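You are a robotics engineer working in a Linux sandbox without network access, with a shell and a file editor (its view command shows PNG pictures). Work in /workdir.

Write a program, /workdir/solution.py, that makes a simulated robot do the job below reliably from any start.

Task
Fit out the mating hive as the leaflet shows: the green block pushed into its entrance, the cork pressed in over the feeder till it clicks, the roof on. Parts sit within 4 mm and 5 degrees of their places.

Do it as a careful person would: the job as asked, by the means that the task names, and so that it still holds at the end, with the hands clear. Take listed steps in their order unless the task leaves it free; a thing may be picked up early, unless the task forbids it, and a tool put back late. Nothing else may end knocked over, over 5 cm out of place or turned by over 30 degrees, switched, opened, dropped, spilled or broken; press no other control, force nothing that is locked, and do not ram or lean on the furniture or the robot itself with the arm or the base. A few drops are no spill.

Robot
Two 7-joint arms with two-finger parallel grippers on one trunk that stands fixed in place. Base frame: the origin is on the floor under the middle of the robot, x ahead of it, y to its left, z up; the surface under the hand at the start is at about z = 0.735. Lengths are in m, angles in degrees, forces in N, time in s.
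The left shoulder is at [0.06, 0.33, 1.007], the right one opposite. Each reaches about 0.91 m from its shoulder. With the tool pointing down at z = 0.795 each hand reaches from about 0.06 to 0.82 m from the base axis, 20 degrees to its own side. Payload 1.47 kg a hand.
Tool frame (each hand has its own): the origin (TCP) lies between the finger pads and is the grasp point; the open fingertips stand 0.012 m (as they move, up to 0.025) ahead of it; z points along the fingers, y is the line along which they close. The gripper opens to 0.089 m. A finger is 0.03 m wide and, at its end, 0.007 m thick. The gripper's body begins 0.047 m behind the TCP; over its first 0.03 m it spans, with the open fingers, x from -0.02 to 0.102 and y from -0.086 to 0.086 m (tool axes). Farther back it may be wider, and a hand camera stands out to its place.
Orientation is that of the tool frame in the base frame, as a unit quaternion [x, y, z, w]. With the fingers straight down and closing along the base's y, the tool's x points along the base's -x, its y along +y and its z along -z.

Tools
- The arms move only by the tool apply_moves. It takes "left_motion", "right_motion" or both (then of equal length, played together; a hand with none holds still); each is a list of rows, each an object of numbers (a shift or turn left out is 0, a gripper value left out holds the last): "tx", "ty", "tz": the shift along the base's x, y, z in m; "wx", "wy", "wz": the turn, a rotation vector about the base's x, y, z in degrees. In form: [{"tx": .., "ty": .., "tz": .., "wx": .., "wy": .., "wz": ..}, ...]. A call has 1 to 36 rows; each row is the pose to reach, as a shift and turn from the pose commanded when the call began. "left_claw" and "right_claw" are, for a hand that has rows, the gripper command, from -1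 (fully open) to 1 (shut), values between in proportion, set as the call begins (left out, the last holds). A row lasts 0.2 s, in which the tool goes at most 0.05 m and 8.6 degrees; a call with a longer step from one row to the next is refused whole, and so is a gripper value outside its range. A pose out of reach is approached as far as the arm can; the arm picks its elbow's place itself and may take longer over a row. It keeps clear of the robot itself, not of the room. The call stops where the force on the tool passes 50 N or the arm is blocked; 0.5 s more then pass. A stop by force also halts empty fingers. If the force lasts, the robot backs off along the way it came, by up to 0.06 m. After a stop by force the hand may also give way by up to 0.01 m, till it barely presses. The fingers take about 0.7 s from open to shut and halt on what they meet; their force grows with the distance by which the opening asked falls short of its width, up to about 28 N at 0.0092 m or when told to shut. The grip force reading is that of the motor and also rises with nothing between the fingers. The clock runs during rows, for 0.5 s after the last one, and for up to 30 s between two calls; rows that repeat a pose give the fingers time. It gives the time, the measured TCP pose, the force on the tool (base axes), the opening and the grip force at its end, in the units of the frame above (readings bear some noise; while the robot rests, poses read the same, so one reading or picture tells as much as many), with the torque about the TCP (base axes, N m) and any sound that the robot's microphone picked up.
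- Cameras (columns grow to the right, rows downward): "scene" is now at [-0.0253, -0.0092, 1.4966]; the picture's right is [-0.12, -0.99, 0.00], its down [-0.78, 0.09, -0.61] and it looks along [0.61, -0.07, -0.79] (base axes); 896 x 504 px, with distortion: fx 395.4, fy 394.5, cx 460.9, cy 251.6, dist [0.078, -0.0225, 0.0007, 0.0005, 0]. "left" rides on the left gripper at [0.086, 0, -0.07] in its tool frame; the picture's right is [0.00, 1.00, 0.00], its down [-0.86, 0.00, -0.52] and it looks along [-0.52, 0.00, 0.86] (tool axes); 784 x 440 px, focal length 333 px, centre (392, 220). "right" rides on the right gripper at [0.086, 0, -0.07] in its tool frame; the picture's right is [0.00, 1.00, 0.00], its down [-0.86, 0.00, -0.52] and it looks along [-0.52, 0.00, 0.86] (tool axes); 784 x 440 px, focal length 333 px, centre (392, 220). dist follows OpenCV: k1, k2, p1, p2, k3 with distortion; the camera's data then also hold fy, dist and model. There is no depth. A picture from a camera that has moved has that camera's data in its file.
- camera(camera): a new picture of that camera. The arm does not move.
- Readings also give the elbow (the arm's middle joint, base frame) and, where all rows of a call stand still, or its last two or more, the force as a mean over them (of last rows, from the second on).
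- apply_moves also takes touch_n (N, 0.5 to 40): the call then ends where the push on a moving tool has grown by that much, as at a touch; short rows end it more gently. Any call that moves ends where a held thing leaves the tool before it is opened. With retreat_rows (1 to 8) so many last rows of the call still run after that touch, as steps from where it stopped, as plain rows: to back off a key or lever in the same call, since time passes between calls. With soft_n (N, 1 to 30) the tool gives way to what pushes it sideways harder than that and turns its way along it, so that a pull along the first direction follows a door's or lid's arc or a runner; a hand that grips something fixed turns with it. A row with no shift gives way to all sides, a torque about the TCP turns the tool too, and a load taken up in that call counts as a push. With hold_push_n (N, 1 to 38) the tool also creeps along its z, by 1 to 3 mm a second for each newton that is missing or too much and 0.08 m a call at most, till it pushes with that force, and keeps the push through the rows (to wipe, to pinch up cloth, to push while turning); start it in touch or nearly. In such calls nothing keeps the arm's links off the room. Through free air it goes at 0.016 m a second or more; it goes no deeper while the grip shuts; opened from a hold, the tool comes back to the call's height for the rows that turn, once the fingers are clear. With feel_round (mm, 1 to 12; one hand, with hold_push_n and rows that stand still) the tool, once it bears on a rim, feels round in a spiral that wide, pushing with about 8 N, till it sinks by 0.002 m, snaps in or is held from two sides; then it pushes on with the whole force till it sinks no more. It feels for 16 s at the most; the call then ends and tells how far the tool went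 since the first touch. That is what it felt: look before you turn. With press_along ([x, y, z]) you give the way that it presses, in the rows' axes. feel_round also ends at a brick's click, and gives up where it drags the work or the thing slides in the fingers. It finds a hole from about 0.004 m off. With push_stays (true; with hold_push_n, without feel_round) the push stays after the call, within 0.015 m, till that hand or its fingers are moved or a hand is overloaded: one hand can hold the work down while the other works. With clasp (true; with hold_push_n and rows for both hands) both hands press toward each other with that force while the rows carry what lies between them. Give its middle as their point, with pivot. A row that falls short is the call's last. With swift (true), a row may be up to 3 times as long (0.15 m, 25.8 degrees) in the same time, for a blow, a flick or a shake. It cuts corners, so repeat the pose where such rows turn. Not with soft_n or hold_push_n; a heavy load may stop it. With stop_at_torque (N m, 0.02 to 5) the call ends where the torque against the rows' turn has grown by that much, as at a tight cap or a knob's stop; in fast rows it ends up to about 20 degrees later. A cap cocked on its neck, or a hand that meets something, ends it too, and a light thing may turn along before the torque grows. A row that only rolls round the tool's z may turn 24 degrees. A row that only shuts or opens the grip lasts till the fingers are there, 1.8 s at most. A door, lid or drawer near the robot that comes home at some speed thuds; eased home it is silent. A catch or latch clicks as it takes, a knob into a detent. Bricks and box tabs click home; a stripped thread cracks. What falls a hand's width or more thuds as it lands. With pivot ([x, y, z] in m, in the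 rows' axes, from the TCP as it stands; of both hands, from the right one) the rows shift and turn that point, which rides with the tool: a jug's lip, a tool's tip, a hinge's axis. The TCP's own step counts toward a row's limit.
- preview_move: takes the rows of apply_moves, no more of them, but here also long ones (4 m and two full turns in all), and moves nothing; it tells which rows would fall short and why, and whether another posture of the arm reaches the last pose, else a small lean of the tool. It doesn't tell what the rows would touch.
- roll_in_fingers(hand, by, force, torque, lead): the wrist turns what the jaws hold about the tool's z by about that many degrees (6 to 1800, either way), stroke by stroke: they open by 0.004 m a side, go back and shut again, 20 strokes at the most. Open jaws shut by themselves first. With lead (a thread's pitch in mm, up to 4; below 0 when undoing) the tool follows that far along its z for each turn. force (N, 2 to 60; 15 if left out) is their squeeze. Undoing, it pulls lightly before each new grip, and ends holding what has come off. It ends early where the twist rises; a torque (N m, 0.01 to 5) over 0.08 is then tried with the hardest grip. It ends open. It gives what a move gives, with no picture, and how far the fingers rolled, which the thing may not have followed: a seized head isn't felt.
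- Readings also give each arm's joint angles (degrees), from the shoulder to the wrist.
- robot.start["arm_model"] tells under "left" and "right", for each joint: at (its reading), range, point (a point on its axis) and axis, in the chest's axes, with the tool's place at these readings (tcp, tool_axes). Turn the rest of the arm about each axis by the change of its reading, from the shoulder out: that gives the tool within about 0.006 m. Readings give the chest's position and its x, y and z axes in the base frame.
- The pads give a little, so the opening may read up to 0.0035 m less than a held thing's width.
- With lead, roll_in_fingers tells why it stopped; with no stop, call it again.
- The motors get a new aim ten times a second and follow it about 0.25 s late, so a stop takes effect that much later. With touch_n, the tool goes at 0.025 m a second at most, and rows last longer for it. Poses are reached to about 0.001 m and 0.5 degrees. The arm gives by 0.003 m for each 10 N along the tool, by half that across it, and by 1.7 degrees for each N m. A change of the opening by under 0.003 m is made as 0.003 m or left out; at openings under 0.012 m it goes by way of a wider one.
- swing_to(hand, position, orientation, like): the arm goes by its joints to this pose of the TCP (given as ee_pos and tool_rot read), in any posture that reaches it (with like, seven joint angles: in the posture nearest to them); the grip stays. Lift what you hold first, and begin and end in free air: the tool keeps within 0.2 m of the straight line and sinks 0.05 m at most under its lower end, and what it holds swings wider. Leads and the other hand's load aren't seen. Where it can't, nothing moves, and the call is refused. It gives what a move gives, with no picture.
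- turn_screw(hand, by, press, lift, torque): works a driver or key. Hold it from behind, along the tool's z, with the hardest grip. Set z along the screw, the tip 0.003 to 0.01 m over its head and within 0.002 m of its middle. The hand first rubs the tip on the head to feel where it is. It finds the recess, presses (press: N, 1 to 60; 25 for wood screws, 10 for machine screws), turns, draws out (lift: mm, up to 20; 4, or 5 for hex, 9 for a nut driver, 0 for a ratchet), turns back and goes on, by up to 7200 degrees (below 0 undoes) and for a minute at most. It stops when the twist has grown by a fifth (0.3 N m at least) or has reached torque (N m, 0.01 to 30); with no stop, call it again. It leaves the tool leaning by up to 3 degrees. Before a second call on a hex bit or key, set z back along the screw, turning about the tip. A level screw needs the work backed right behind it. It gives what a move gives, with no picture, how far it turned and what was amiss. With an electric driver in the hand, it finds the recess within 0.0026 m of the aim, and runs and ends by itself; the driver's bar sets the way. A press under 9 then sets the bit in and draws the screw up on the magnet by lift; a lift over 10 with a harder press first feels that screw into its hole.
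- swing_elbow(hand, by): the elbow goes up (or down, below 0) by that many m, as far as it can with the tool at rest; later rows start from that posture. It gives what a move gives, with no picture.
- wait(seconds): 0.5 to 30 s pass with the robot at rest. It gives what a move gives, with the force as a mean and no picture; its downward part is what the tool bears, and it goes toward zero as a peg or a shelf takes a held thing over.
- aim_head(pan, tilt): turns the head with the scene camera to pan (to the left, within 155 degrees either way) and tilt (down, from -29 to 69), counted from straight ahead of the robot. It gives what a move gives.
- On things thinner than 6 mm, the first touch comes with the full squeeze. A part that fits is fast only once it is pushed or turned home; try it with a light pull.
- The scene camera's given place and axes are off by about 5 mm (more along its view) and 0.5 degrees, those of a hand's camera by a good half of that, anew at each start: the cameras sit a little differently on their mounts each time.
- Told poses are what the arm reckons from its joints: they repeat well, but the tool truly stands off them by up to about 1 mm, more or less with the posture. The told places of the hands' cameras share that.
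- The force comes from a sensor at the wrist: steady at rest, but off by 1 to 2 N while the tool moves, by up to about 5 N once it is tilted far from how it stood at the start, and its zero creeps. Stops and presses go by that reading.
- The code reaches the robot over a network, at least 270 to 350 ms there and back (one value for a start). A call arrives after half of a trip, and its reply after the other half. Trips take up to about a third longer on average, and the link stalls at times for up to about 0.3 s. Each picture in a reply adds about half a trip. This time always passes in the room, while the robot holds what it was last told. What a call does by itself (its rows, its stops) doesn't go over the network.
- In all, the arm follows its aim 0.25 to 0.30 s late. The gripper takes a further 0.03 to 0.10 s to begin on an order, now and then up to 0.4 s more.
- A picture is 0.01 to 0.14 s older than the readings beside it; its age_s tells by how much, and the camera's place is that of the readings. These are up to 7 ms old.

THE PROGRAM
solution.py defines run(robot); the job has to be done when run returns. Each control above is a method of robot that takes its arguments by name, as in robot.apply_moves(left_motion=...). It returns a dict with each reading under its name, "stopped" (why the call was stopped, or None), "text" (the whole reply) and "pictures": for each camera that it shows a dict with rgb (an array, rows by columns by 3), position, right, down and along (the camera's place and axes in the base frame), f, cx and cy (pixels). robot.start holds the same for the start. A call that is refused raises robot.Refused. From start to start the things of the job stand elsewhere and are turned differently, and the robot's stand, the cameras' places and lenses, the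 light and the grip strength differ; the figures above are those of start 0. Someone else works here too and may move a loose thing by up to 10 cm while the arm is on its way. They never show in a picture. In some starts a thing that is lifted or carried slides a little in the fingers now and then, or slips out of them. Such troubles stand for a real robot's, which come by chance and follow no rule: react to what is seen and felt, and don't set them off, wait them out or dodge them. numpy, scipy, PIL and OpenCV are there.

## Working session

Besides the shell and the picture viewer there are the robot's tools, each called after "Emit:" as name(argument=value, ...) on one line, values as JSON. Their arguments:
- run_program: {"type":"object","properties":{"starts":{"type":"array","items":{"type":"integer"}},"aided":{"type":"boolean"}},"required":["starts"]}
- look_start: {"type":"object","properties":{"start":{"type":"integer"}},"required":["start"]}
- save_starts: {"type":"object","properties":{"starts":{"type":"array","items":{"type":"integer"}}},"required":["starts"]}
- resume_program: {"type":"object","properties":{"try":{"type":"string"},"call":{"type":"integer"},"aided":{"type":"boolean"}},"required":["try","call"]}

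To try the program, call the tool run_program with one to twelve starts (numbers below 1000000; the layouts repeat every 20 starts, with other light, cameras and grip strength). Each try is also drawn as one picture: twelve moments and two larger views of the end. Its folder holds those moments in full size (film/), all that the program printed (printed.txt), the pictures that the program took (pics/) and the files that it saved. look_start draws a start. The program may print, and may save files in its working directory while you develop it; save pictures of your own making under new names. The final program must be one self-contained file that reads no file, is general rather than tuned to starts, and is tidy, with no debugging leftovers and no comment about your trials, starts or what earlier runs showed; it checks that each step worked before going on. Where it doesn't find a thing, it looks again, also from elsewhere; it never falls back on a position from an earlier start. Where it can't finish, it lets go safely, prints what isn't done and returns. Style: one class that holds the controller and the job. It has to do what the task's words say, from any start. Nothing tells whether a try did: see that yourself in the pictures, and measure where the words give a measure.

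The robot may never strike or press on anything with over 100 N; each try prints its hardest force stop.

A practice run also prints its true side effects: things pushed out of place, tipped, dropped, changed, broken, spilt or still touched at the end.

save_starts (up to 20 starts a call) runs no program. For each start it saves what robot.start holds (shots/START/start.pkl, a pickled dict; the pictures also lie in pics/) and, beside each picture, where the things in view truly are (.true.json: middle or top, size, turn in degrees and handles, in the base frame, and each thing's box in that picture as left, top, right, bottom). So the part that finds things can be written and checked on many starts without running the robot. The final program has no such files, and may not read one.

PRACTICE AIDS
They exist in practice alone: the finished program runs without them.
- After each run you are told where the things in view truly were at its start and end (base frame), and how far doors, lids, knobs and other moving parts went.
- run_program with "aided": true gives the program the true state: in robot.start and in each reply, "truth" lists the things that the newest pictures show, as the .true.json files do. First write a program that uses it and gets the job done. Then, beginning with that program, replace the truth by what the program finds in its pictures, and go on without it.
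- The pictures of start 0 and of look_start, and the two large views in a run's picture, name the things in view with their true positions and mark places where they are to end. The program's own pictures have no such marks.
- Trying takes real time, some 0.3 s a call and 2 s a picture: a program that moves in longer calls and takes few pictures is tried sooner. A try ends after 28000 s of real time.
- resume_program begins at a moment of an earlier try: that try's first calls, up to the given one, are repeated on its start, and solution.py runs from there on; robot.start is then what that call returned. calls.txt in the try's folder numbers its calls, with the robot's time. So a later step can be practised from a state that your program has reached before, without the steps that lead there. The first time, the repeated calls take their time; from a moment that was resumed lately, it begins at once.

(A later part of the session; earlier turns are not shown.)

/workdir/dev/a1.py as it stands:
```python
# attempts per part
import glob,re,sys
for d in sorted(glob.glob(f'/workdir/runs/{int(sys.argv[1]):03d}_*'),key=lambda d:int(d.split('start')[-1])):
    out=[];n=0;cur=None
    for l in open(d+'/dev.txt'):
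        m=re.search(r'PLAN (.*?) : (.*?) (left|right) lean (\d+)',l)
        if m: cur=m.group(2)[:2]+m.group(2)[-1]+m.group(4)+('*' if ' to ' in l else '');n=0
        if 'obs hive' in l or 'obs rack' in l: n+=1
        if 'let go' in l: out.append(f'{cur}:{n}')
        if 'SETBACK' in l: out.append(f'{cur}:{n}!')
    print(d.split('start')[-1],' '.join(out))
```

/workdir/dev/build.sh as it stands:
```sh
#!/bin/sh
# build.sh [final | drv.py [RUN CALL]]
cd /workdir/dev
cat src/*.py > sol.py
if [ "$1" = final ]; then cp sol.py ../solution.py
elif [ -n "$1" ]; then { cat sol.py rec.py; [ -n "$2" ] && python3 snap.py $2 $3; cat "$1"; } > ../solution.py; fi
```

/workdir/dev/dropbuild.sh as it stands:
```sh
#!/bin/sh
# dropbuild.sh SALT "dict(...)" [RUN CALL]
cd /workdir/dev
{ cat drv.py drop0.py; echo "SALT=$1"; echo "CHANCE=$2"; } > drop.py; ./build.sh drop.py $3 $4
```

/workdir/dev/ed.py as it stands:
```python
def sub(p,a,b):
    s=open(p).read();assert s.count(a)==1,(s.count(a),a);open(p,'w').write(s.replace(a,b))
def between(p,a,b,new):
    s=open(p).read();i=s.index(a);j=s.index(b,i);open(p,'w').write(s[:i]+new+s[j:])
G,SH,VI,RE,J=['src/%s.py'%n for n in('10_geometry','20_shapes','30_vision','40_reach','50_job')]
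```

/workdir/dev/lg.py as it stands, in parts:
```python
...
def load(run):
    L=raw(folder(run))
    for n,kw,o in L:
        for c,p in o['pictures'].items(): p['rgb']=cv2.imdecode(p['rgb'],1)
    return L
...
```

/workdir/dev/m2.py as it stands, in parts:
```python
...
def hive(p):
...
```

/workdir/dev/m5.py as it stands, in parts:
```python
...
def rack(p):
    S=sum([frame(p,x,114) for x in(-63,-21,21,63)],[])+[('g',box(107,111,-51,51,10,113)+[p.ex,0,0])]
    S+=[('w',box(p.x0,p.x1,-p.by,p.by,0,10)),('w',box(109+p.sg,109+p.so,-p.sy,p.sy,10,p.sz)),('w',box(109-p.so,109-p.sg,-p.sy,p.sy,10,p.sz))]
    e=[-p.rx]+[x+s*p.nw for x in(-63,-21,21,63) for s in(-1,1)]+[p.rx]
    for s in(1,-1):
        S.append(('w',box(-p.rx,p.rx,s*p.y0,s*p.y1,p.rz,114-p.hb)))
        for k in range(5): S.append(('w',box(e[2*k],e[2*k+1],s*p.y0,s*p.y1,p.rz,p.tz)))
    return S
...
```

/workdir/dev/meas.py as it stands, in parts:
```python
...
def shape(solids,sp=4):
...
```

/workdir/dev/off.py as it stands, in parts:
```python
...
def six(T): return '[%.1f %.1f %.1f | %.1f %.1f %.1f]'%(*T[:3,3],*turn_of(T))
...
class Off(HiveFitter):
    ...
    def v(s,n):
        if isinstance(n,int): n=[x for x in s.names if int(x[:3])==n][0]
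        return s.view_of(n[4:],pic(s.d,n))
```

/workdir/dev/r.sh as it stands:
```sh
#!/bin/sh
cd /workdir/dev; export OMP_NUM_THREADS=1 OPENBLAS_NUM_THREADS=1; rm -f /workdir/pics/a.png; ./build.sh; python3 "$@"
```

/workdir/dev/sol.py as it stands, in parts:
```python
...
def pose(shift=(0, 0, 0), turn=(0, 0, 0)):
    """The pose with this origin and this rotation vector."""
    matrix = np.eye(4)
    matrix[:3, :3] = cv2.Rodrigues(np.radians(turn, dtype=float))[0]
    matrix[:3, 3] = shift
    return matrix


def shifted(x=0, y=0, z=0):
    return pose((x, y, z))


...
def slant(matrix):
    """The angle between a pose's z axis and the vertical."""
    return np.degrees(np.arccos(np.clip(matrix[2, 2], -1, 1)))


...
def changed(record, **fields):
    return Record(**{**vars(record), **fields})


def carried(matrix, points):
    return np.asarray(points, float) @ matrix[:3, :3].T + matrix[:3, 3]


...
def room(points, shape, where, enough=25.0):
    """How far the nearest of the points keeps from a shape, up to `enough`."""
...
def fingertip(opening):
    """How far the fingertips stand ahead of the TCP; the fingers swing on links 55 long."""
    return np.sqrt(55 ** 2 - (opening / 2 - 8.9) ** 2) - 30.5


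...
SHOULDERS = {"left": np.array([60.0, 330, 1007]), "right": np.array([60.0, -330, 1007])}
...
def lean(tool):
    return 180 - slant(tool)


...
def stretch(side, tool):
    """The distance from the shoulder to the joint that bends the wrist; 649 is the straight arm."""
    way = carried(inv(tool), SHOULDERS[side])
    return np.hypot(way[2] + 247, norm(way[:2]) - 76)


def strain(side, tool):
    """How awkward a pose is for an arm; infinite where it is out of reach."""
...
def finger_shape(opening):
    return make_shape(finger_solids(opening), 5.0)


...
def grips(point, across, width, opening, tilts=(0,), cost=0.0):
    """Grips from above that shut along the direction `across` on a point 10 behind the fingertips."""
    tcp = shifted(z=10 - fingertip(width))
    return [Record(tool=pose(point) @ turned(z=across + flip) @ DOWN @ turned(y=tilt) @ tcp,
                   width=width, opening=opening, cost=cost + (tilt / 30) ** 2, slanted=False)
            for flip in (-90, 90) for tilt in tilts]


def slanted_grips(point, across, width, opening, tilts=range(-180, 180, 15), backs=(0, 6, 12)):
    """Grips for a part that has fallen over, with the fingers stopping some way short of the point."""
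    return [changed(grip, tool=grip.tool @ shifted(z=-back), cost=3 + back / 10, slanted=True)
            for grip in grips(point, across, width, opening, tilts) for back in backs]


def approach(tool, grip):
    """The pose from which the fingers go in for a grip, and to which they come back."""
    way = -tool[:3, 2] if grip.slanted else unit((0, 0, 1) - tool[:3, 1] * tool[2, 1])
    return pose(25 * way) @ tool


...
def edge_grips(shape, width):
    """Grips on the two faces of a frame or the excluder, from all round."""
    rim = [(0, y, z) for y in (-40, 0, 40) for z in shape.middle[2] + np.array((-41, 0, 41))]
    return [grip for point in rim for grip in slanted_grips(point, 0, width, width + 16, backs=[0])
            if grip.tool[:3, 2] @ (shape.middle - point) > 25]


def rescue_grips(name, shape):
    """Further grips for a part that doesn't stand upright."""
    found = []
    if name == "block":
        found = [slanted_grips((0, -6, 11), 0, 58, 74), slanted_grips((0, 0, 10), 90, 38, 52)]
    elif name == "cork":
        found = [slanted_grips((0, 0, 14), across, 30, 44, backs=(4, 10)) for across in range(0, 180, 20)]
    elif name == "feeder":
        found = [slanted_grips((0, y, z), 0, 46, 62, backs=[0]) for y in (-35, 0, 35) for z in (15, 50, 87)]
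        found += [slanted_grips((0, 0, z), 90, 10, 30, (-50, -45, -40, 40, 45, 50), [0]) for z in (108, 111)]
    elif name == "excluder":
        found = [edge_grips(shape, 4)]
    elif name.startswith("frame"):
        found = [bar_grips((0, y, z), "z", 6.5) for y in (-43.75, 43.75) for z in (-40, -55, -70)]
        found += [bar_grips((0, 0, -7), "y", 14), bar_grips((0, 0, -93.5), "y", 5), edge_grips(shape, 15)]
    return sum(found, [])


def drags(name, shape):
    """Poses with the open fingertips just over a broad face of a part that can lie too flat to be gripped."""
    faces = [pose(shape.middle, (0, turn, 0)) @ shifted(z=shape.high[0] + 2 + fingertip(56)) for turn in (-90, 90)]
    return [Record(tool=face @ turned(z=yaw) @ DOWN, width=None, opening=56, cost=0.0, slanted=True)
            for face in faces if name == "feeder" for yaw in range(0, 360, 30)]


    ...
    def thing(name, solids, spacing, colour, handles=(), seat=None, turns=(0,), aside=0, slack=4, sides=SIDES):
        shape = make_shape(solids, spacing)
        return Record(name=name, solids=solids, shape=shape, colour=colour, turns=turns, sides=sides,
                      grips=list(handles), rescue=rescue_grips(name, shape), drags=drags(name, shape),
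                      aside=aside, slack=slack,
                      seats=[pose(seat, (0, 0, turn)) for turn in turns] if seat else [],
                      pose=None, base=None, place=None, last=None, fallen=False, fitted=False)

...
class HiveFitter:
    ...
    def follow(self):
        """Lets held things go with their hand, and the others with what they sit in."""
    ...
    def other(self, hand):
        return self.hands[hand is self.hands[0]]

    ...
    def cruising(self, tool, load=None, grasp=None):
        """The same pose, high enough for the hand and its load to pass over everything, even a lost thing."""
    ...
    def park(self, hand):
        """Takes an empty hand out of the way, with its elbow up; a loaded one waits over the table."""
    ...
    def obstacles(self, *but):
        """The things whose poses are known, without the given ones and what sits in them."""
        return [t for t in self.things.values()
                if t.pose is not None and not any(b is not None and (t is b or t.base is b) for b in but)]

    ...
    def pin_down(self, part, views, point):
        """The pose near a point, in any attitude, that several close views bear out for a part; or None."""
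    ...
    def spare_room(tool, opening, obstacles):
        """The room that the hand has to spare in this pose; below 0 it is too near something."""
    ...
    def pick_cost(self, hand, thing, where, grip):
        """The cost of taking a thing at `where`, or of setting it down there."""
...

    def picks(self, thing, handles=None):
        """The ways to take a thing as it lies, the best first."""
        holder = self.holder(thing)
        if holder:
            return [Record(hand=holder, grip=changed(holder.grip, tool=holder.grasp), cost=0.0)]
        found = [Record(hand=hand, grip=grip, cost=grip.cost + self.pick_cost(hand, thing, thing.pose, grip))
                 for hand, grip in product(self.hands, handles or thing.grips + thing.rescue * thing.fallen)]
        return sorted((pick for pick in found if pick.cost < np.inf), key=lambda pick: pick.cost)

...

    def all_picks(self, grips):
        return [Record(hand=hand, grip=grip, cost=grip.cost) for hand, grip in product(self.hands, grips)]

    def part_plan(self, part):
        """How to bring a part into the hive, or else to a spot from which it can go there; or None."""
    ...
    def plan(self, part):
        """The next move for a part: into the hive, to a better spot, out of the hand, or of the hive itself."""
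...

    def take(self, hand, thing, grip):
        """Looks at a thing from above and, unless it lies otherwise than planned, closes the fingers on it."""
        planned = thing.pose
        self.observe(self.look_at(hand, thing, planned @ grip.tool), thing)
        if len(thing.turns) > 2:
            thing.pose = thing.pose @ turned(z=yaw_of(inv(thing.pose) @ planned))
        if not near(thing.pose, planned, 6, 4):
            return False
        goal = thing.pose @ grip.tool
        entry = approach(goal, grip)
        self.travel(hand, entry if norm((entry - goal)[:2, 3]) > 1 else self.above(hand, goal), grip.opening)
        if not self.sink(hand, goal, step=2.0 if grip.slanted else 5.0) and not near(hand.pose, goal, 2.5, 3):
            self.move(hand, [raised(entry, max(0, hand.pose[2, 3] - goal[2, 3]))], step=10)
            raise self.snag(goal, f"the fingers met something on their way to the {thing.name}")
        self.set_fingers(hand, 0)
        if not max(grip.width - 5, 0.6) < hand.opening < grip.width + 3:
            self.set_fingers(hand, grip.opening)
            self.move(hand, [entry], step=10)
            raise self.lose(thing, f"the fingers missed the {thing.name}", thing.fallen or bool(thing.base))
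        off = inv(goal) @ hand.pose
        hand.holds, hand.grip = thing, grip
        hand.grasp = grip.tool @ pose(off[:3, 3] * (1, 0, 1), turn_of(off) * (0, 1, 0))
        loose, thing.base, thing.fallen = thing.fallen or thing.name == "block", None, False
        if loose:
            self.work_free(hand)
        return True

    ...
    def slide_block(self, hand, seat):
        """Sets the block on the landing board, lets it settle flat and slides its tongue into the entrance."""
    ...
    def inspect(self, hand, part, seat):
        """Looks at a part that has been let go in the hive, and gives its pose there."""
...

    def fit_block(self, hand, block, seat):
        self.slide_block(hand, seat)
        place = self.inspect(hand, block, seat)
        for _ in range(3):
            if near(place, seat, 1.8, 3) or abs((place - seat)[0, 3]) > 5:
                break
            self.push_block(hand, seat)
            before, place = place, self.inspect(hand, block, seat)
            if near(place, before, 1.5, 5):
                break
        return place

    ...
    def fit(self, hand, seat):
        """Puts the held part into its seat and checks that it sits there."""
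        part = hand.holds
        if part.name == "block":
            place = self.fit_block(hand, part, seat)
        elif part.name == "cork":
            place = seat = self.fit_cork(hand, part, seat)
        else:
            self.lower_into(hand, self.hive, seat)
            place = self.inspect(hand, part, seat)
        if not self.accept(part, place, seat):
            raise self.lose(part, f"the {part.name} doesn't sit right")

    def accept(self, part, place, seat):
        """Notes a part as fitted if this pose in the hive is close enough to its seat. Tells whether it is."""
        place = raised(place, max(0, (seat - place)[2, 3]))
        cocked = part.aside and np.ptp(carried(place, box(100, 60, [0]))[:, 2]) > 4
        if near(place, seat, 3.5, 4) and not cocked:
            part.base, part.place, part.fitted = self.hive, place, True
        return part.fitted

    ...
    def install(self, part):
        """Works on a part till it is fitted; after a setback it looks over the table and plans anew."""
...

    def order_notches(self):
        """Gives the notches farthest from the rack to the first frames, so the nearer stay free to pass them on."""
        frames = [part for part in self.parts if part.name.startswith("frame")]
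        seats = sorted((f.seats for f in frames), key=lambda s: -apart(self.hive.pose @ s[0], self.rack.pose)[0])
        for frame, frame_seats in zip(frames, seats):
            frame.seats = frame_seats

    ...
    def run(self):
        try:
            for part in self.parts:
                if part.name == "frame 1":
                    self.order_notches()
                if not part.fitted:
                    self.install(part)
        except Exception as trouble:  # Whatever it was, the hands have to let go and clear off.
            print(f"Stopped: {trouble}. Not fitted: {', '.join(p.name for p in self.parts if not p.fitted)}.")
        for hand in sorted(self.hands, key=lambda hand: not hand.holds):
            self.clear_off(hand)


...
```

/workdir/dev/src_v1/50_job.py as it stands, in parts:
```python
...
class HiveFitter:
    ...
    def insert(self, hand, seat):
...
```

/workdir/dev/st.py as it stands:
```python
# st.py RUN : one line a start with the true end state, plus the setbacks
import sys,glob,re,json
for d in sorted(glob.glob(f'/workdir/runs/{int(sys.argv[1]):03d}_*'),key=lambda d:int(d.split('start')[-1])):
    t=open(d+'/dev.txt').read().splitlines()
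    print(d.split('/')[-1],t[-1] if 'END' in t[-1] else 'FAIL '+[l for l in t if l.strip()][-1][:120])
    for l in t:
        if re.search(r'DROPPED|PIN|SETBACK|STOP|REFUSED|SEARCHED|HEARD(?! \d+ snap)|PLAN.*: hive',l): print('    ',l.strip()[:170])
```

```bash
cd /workdir/dev; cat drop0.py; grep -h -A4 "SETBACK.*excluder slipped" ../runs/0[123]*/dev.txt | grep -c SETBACK; for f in ../runs/0[123]*/dev.txt; do if grep -q "SETBACK.*excluder slipped" $f; then echo "== $(dirname $f | xargs basename) $(grep -c DROP $f) $(tail -1 $f | cut -c1-40)"; grep "PIN excluder" $f | head -3 | cut -c1-150; fi; done; echo; for p in block excluder feeder frame board cork roof; do echo $p $(for f in ../runs/0[123]*/dev.txt; do grep -q DROP $f || grep "SETBACK.*$p.* slipped" $f; done | wc -l); done; echo runs $(for f in ../runs/0[123]*/dev.txt; do grep -q DROP $f || echo; done | wc -l)
```

```text
class Drop(Dev):
    """opens the fingers once at a random moment of a carry"""
    def __init__(s,robot):
        super().__init__(robot);s.dropped=[]
        s.rng=np.random.default_rng(SALT+int(np.asarray(robot.start['pictures']['scene']['rgb'],int).sum()%100000) if robot.start.get('pictures') else SALT)
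        s.pending=None
    def take(s,hand,thing,grip):
        r=super().take(hand,thing,grip)
        if r and thing.seats and thing.name not in s.dropped:
            s.dropped.append(thing.name)
            if s.rng.random()<CHANCE.get(thing.name[:5],0): s.pending=s.rng.random()*1.15-0.15
        return r
    def travel(s,hand,goal,opening=None):
        if s.pending is None or not hand.holds: return super().travel(hand,goal,opening)
        share,s.pending=s.pending,None
        s.rise(hand)
        R=s.robot;real=R.apply_moves
        def split(**kw):
            del R.apply_moves
            key=hand.side+'_motion';rows=kw[key];k=max(0,int(share*len(rows)))
            P=[np.eye(4)]+[pose([r[c] for c in('tx','ty','tz')],[r[c] for c in('wx','wy','wz')]) for r in rows]
            if k: real(**{key:rows[:k]})
            rest=[dict(zip(('tx','ty','tz','wx','wy','wz'),np.r_[(p-P[k])[:3,3],turn_of(p@inv(P[k]))].tolist())) for p in P[k+1:k+4]]
            real(**{key:rest,hand.side+'_claw':float(1-2*min(hand.grip.width+12,OPEN)/OPEN)})
            o=dict(real(**{key:[dict(tx=0)]*3,hand.side+'_claw':1.0}));o['stopped']='the held thing left the tool'
            say('   DROPPED',hand.holds.name,'row',k,'of',len(rows));return o
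        R.apply_moves=split
        super().travel(hand,goal,opening)
    def install(s,part):
        try: super().install(part)
        except Setback as e:
            say('!! SETBACK GIVE UP',part.name,e)
            for h in s.hands: s.clear_off(h)
    def run(s):
        if 'ONLY' in globals():
            s.parts_all=s.parts
            for p in s.parts:
                if p.name[:5] in ONLY: s.install(p)
            say(s.n(),'ONLY DONE',[p.name for p in s.parts if p.fitted])
            for h in s.hands: s.clear_off(h)
        else: super().run()
21
== 017_start0 0 149 t510 GAVE UP
   61 t177 PIN excluder [630.1 -28.9 785. ] [629.3 -26.8 744.7 | 128.0 126.5 0.1] slant 180 err -0.7 0.2 0.2 yaw 0.4 tilt 0 cpu 9
== 017_start14 0 250 t603 END
   58 t171 PIN excluder [529.   69.5 785. ] [530.0 72.3 847.0 | -0.1 -0.0 -89.7] slant 0 err -1.0 0.2 -0.5 yaw 0.3 tilt 0 cpu 9
== 018_start13 1 
   71 t207 PIN excluder [ 584.8 -121.9  785. ] [617.8 -128.4 909.0 | 38.1 31.3 75.7] slant 46 err 0.6 5.3 10.0 yaw -81.0 tilt 90 cpu 11
   91 t270 PIN excluder [ 584. -129.  785.] None cpu 10
   107 t340 PIN excluder [ 582.9 -126.7  785. ] None cpu 10
== 018_start17 5 
   127 t354 PIN excluder [ 514.8 -109.5  785. ] [517.4 -43.9 747.8 | -63.3 -65.8 -71.1] slant 84 err 1.0 -0.0 0.3 yaw -4.6 tilt 84 cpu 8
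== 018_start19 5 570 t1407 GAVE UP
   88 t271 PIN excluder [532.5 -46.2 785. ] [535.0 -48.3 838.4 | 5.6 -4.7 103.1] slant 6 err 0.8 1.3 1.2 yaw 0.2 tilt 7 cpu 9
   118 t359 PIN excluder [532.7 -52.8 785. ] [541.0 -103.8 736.0 | 74.1 -66.1 73.7] slant 90 err 1.3 1.4 -0.9 yaw -10.7 tilt 90 cpu 8
== 018_start7 6 846 t2846 GAVE UP
   89 t270 PIN excluder [ 528.  -126.5  785. ] [544.8 -77.5 893.1 | -20.8 51.5 73.8] slant 51 err -1.2 1.1 0.0 yaw 0.0 tilt 51 cpu 11
== 018_start9 6 538 t1478 GAVE UP
   77 t227 PIN excluder [ 481.6 -264.   785. ] [503.3 -247.1 886.0 | -56.0 -18.3 -85.6] slant 53 err 0.8 -1.4 0.0 yaw -0.0 tilt 53 cpu 10
   113 t322 PIN excluder [ 473.4 -338.4  785. ] [475.0 -336.8 849.6 | 0.2 0.1 -97.2] slant 0 err 1.1 -0.6 0.1 yaw -0.2 tilt 0 cpu 10
== 020_start21 0 215 t503 GAVE UP
   169 t371 PIN excluder [ 515.3 -182.1  785. ] [530.0 -130.6 764.3 | -73.3 -75.3 -92.4] slant 90 err 1.4 0.7 0.1 yaw 1.3 tilt 90 cpu 9
== 020_start26 0 316 t844 END
   75 t228 PIN excluder [477.4 -67.4 785. ] [481.4 -77.1 847.7 | 0.1 -0.1 89.6] slant 0 err 0.4 -0.1 0.2 yaw -0.4 tilt 0 cpu 10
== 020_start38 0 304 t744 END
   63 t186 PIN excluder [478.    1.5 785. ] [482.1 14.1 848.1 | 3.7 -3.8 90.0] slant 5 err 0.2 -0.6 0.7 yaw 0.1 tilt 5 cpu 9
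== 021_start23 0 195 t530 GAVE UP
   161 t425 PIN excluder [639.3 -37.2 785. ] [691.8 -39.4 785.6 | 75.2 65.5 75.5] slant 90 err 0.3 -1.7 -0.4 yaw 0.3 tilt 90 cpu 10
== 026_start47 0 235 t579 END
   66 t195 PIN excluder [ 514.5 -222.2  785. ] [519.8 -225.2 849.8 | -0.4 -0.1 88.4] slant 0 err 1.1 -1.4 0.3 yaw 0.4 tilt 0 cpu 8
== 026_start51 0 342 t900 GAVE UP
   128 t350 PIN excluder [577.7 -27.1 785. ] [579.1 -27.3 847.6 | 0.1 -0.1 90.1] slant 0 err 0.1 0.8 0.1 yaw 0.1 tilt 0 cpu 9
== 033_start65 0 378 t1170 END
   95 t462 PIN excluder [490.8  69.8 785. ] [490.9 72.4 848.1 | 0.2 0.2 89.2] slant 0 err -0.3 0.4 0.6 yaw 0.2 tilt 0 cpu 10
== 034_start87 0 277 t709 END
   64 t198 PIN excluder [523.4  15.1 785. ] [525.6 21.5 847.8 | -0.2 0.1 -90.1] slant 0 err -0.5 -0.5 0.3 yaw -0.1 tilt 0 cpu 9
   100 t301 PIN excluder [ 514.8 -222.9  785. ] [515.1 -223.7 848.6 | 0.2 -0.1 -92.0] slant 0 err -4.7 0.3 -0.9 yaw 0.0 tilt 0 cpu 8
   125 t371 PIN excluder [ 519.1 -221.7  785. ] [522.1 -221.4 848.6 | -0.0 -0.2 88.1] slant 0 err -1.7 -0.3 -0.9 yaw 0.1 tilt 0 cpu 7

block 9
excluder 11
feeder 3
frame 18
board 4
cork 3
roof 14
runs 114
```

```bash
cd /workdir/dev; cp -r src src_v40; cat > e.py <<'E'
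from ed import *
sub(RE,"width=width, opening=opening, cost=cost + (tilt / 30) ** 2, slanted=False)","width=width, opening=opening, cost=cost + (tilt / 30) ** 2, slanted=False, scoop=None)")
sub(RE,'''def rescue_grips(name, shape):''','''def scooped(grip, skew):
    """A grip on the excluder that begins askew, with one finger under its edge; it swings in line as it is lifted."""
    edge, opening = fingertip(grip.width) - 21, 18 + 0.4 * abs(skew)
    tool = grip.tool @ pose((0, 0, edge), (skew, 0, 0)) @ shifted(y=np.sign(skew) * (opening / 2 - 7), z=-edge - 4)
    return changed(grip, cost=grip.cost + abs(skew) / 8, scoop=changed(grip, tool=tool, width=opening, opening=opening))


def rescue_grips(name, shape):''')
sub(RE,'''        found = [edge_grips(shape, 4)]
''','''        found = [edge_grips(shape, 4)]
        square = [grip for grip in found[0] if np.abs(grip.tool[:3, 2]).max() > 0.99]
        found += [[scooped(grip, skew) for grip in square] for skew in (-45, -33, -20, 20, 33, 45)]
''')
sub(RE,"width=None, opening=56, cost=0.0, slanted=True)","width=None, opening=56, cost=0.0, slanted=True, scoop=None)")
sub(J,'''        found = [Record(hand=hand, grip=grip, cost=grip.cost + self.pick_cost(hand, thing, thing.pose, grip))
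                 for hand, grip in product(self.hands, handles or thing.grips + thing.rescue * thing.fallen)]
''','''        found = self.all_picks(handles or thing.grips + thing.rescue * thing.fallen)
        for pick in found:
            pick.cost += self.pick_cost(pick.hand, thing, thing.pose, pick.grip.scoop or pick.grip)
''')
sub(J,'''    def all_picks(self, grips):
        return [Record(hand=hand, grip=grip, cost=grip.cost) for hand, grip in product(self.hands, grips)]

''','')
sub(J,'''    def picks(self, thing, handles=None):''','''    def all_picks(self, grips):
        return [Record(hand=hand, grip=grip, cost=grip.cost) for hand, grip in product(self.hands, grips)]

    def picks(self, thing, handles=None):''')
sub(J,'''    def take(self, hand, thing, grip):
        """Looks at a thing from above and, unless it lies otherwise than planned, closes the fingers on it."""
        planned = thing.pose
''','''    def take(self, hand, thing, hold):
        """Looks at a thing from above and, unless it lies otherwise than planned, closes the fingers on it."""
        planned, grip = thing.pose, hold.scoop or hold
''')
sub(J,"if not max(grip.width - 5, 0.6) < hand.opening < grip.width + 3:","if not max(hold.width - 5, 0.6) < hand.opening < grip.width + 3:")
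sub(J,'''        hand.holds, hand.grip = thing, grip
        hand.grasp = grip.tool @ pose''','''        hand.holds, hand.grip = thing, hold
        hand.grasp = hold.tool @ pose''')
sub(J,'''    def fit_block(self, hand, block, seat):
        self.slide_block(hand, seat)
        place = self.inspect(hand, block, seat)
''','''    def drive_home(self, hand, block, seat):
        """Looks at the block in the entrance and pushes it in as far as it goes. Gives its pose in the hive."""
        place = self.inspect(hand, block, seat)
''')
sub(J,'''            place = self.fit_block(hand, part, seat)
''','''            self.slide_block(hand, seat)
            place = self.drive_home(hand, part, seat)
''')
sub(J,'''    def order_notches(self):''','''    def check_block(self):
        """Sees to the block once more: it sits loosely, and may have worked out while the hive was filled."""
        block = self.things["block"]
        hand = min(self.hands, key=lambda hand: norm(block.pose[:3, 3] - SHOULDERS[hand.side]))
        block.base, block.fitted, block.fallen = None, False, True
        with suppress(Setback, self.robot.Refused):
            self.park(self.other(hand))
            self.accept(block, self.drive_home(hand, block, block.seats[0]), block.seats[0])
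        if not block.fitted:
            self.install(block)

    def order_notches(self):''')
sub(J,'''                    self.order_notches()
''','''                    self.order_notches()
                if part.name == "roof":
                    self.check_block()
''')
E
python3 e.py; cat > q4.py <<'E'
from off import *
import time
J=Off('/workdir/runs/040_start120');b=J.things['block'];b.base,b.place,b.fitted=J.hive,b.seats[0],True
x=J.things['excluder'];x.base=None;x.pose=None;x.fallen=True;x.last=np.array([660.,-40,790]);J.follow()
V=[J.v(n) for n in(106,108,110)]
x.pose=J.pin_down(x,V,np.array([680.,-50,785]));print(six(x.pose),slant(x.pose),carried(x.pose,x.shape.corners),len(x.rescue))
import pickle;pickle.dump(x.pose,open('x120.pkl','wb'))
g=[g for g in x.rescue if g.scoop]
for k in (0,len(g)//2-1,len(g)//2,-1):
    s=g[k].scoop;print(s.opening,six(inv(g[k].tool)@s.tool),room(carried(s.tool,finger_shape(round(s.opening)).points),x.shape,np.eye(4)))
t=time.time();P=J.picks(x);print(len(P),time.time()-t)
try:
    p=J.plan(x);print(p.thing.name,p.hand.side,six(p.spot),six(p.thing.pose),p.cost)
except Setback as e: print(e)
print(time.time()-t)
E
./r.sh q4.py; awk 'length>120' sol.py
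```

```text
[685.5 -14.1 784.6 | -45.6 -48.9 -75.9] 61.44215432537703 [[ 641.9 -107.7  734.1]
 [ 634.6  -17.5  783.3]
 [ 743.5  -98.9  733.2]
 [ 736.2   -8.8  782.4]
 [ 642.1 -109.6  737.6]
 [ 634.8  -19.4  786.8]
 [ 743.7 -100.8  736.7]
 [ 736.4  -10.7  785.9]] 272
36.0 [0.0 -12.8 5.8 | -45.0 0.0 0.0] 5.643146362792322
26.0 [0.0 -8.1 -1.5 | -20.0 0.0 0.0] 5.082069702284263
26.0 [0.0 8.1 -1.5 | 20.0 0.0 0.0] 5.082069702284263
36.0 [0.0 12.8 5.8 | 45.0 -0.0 0.0] 5.39505315359002
0 0.047124624252319336
there is no room to fit the excluder
9.126394033432007
```

```bash
cd /workdir/dev; cat > q5.py <<'E'
from off import *
import time,pickle,collections
J=Off('/workdir/runs/040_start120');b=J.things['block'];b.base,b.place,b.fitted=J.hive,b.seats[0],True
x=J.things['excluder'];x.base=None;x.fallen=True;x.pose=pickle.load(open('x120.pkl','rb'));J.follow()
pickle.dump(J,open('J120.pkl','wb'))
print(six(J.hive.pose),six(J.rack.pose))
rim=[(0,y,z-51.5) for y in(-46,-40,-20,0,20,40,46) for z in(-47,-41,-20,0,20,41,47) if max(abs(y),abs(z))>=40]
G=[(p,g) for p in rim for g in slanted_grips(p,0,4,20,backs=[0]) if g.tool[:3,2]@(x.shape.middle-p)>25]
print(len(G))
for nohive in(0,1):
    if nohive: J.hive.pose=shifted(0,-100)@J.hive.pose;J.follow()
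    ok=[]
    for p,g in G:
        for sk in(-45,-33,-20,0,20,33,45):
            s=scooped(g,sk).scoop if sk else g
            for h in J.hands:
                c=J.pick_cost(h,x,x.pose,s)
                if c<np.inf:
                    t=x.pose@s.tool;ok.append((c,h.side,p,sk,round(np.degrees(np.arctan2(g.tool[1,2],g.tool[2,2]))),round(lean(t)),t[:3,3].round(),t[:3,2].round(2).tolist()))
    print(nohive,len(ok))
    for o in sorted(ok,key=lambda o:o[0])[:25]: print('  %.1f'%o[0],*o[1:])
E
./r.sh q5.py
```

```text
[626.9 -224.0 735.5 | -0.0 0.0 -85.4] [630.2 82.0 735.6 | 0.0 0.0 -89.9]
648
0 0
1 0
```

```bash
cd /workdir/dev; cat > q5.py <<'E'
from off import *
import time,pickle,collections
J=pickle.load(open('J120.pkl','rb'));x=J.things['excluder']
rim=[(0,y,z-51.5) for y in(-46,-40,-20,0,20,40,46) for z in(-47,-41,-20,0,20,41,47) if max(abs(y),abs(z))>=40]
G=[(p,g) for p in rim for g in slanted_grips(p,0,4,20,backs=[0]) if g.tool[:3,2]@(x.shape.middle-p)>25]
J.hive.pose=shifted(0,-100)@J.hive.pose;J.follow()
C=collections.Counter();rows=[]
for p,g in G:
    for sk in(-60,-52,-45,-33,-20,0,20,33,45,52,60):
        s=scooped(g,sk).scoop if sk else g
        t=x.pose@s.tool
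        if lean(t)>70: continue
        own=J.spare_room(t,s.opening,[x]);rest=J.spare_room(t,s.opening,J.obstacles(x))
        st=min(stretch(h.side,t) for h in J.hands);sr=min(strain(h.side,t) for h in J.hands)
        C[own>=0,rest>=0,sr<np.inf]+=1
        if own>=0 and rest>=0: rows.append((round(st),round(sr,1),p,sk,round(lean(t)),t[:3,3].round(),t[:3,2].round(2).tolist(),round(own,1),round(rest,1),round(min(stretch(h.side,J.cruising(approach(t,s),x,s.tool)) for h in J.hands))))
print(C)
for r in sorted(rows,key=lambda r:r[0])[:30]: print(*r)
E
./r.sh q5.py
```

```text
Counter({(np.False_, np.False_, False): 945, (np.True_, np.False_, np.True_): 599, (np.True_, np.False_, False): 576, (np.False_, np.False_, np.True_): 306, (np.True_, np.True_, False): 177, (np.False_, True, False): 73, (np.True_, np.True_, np.True_): 4})
438 0.0 (0, -46, -51.5) 60 40 [642. -70. 772.] [0.46, 0.45, -0.77] 1.4 0.0 419
438 0.3 (0, -46, -51.5) -60 40 [642. -70. 772.] [0.46, 0.45, -0.77] 1.4 0.0 419
624 1.9 (0, 46, -4.5) 33 28 [731.  -9. 798.] [0.03, -0.48, -0.88] 5.9 0.2 635
627 2.1 (0, 46, -10.5) 33 28 [732. -14. 795.] [0.03, -0.48, -0.88] 3.6 0.5 636
646 inf (0, 46, -4.5) 45 16 [732. -13. 797.] [0.02, -0.28, -0.96] 6.6 4.4 663
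646 inf (0, 46, -4.5) -45 16 [732. -13. 797.] [0.02, -0.28, -0.96] 6.6 2.1 663
649 inf (0, 46, -10.5) 45 16 [732. -18. 794.] [0.02, -0.28, -0.96] 4.8 4.2 664
656 inf (0, 40, -4.5) 52 9 [726. -16. 796.] [0.01, -0.16, -0.99] 4.6 0.5 676
656 inf (0, 40, -4.5) -52 9 [726. -16. 796.] [0.01, -0.16, -0.99] 4.6 0.5 676
659 inf (0, 40, -10.5) 52 9 [726. -21. 794.] [0.01, -0.16, -0.99] 4.6 0.9 677
659 inf (0, 40, -10.5) -52 9 [726. -21. 794.] [0.01, -0.16, -0.99] 4.6 0.9 677
661 inf (0, 46, -4.5) 52 9 [732. -15. 796.] [0.01, -0.16, -0.99] 4.6 5.2 681
661 inf (0, 46, -4.5) -52 9 [732. -15. 796.] [0.01, -0.16, -0.99] 4.6 5.2 681
662 inf (0, 40, -10.5) 60 2 [727. -24. 792.] [-0.01, -0.03, -1.0] 1.4 1.7 685
662 inf (0, 40, -10.5) -60 2 [727. -24. 792.] [-0.01, -0.03, -1.0] 1.4 1.7 685
662 inf (0, 40, -4.5) 20 43 [729.  -5. 796.] [-0.19, -0.65, -0.73] 5.9 0.3 673
664 inf (0, 40, -4.5) 60 2 [726. -19. 795.] [-0.01, -0.03, -1.0] 1.4 1.5 688
664 inf (0, 40, -4.5) -60 2 [726. -19. 795.] [-0.01, -0.03, -1.0] 1.4 1.5 688
664 inf (0, 46, -10.5) 52 9 [732. -21. 793.] [0.01, -0.16, -0.99] 4.6 5.6 683
664 inf (0, 46, -10.5) -52 9 [732. -21. 793.] [0.01, -0.16, -0.99] 4.6 2.8 683
668 inf (0, 46, -10.5) 60 2 [733. -23. 792.] [-0.01, -0.03, -1.0] 1.4 6.9 691
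668 inf (0, 46, -10.5) -60 2 [733. -23. 792.] [-0.01, -0.03, -1.0] 1.4 6.9 691
668 inf (0, 46, -4.5) 20 43 [735.  -4. 796.] [-0.19, -0.65, -0.73] 7.1 4.1 678
670 inf (0, 46, -10.5) 20 43 [735. -10. 793.] [-0.19, -0.65, -0.73] 5.4 3.7 679
670 inf (0, 46, -4.5) 60 2 [732. -18. 795.] [-0.01, -0.03, -1.0] 1.4 7.3 693
670 inf (0, 46, -4.5) -60 2 [732. -18. 795.] [-0.01, -0.03, -1.0] 1.4 7.3 693
673 inf (0, 40, -4.5) 33 30 [729.  -9. 797.] [-0.19, -0.47, -0.86] 5.9 8.0 690
673 inf (0, 40, -4.5) -33 30 [729.  -9. 797.] [-0.19, -0.47, -0.86] 5.9 2.0 690
674 inf (0, 40, -10.5) 33 30 [729. -14. 795.] [-0.19, -0.47, -0.86] 5.9 8.0 691
674 inf (0, 40, -10.5) -33 30 [729. -14. 795.] [-0.19, -0.47, -0.86] 5.9 4.2 691
```

```bash
cd /workdir/dev; ./dropbuild.sh 11 "dict(exclu=1);ONLY=('exclu',)"; cd ..; OMP_NUM_THREADS=1 python3 -c "
import os;os.chdir('/tmp');import sys;sys.path.insert(0,'/workdir');import solution;print('ok')"; cat dev/s.sh
```

```text
ok
#!/bin/sh
cd /workdir/dev; date; python3 st.py $1 | sed 's/; the commanded pose is now the measured one//; s/!! SETBACK/!!/; s/ out of the fingers//' | grep -v "STOP.*left the tool\|HEARD.*thud\|PLAN.*: hive" | cut -c1-150; python3 a1.py $1 | sed 's/ [a-z]*[0-9]*:1\b//g'
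```

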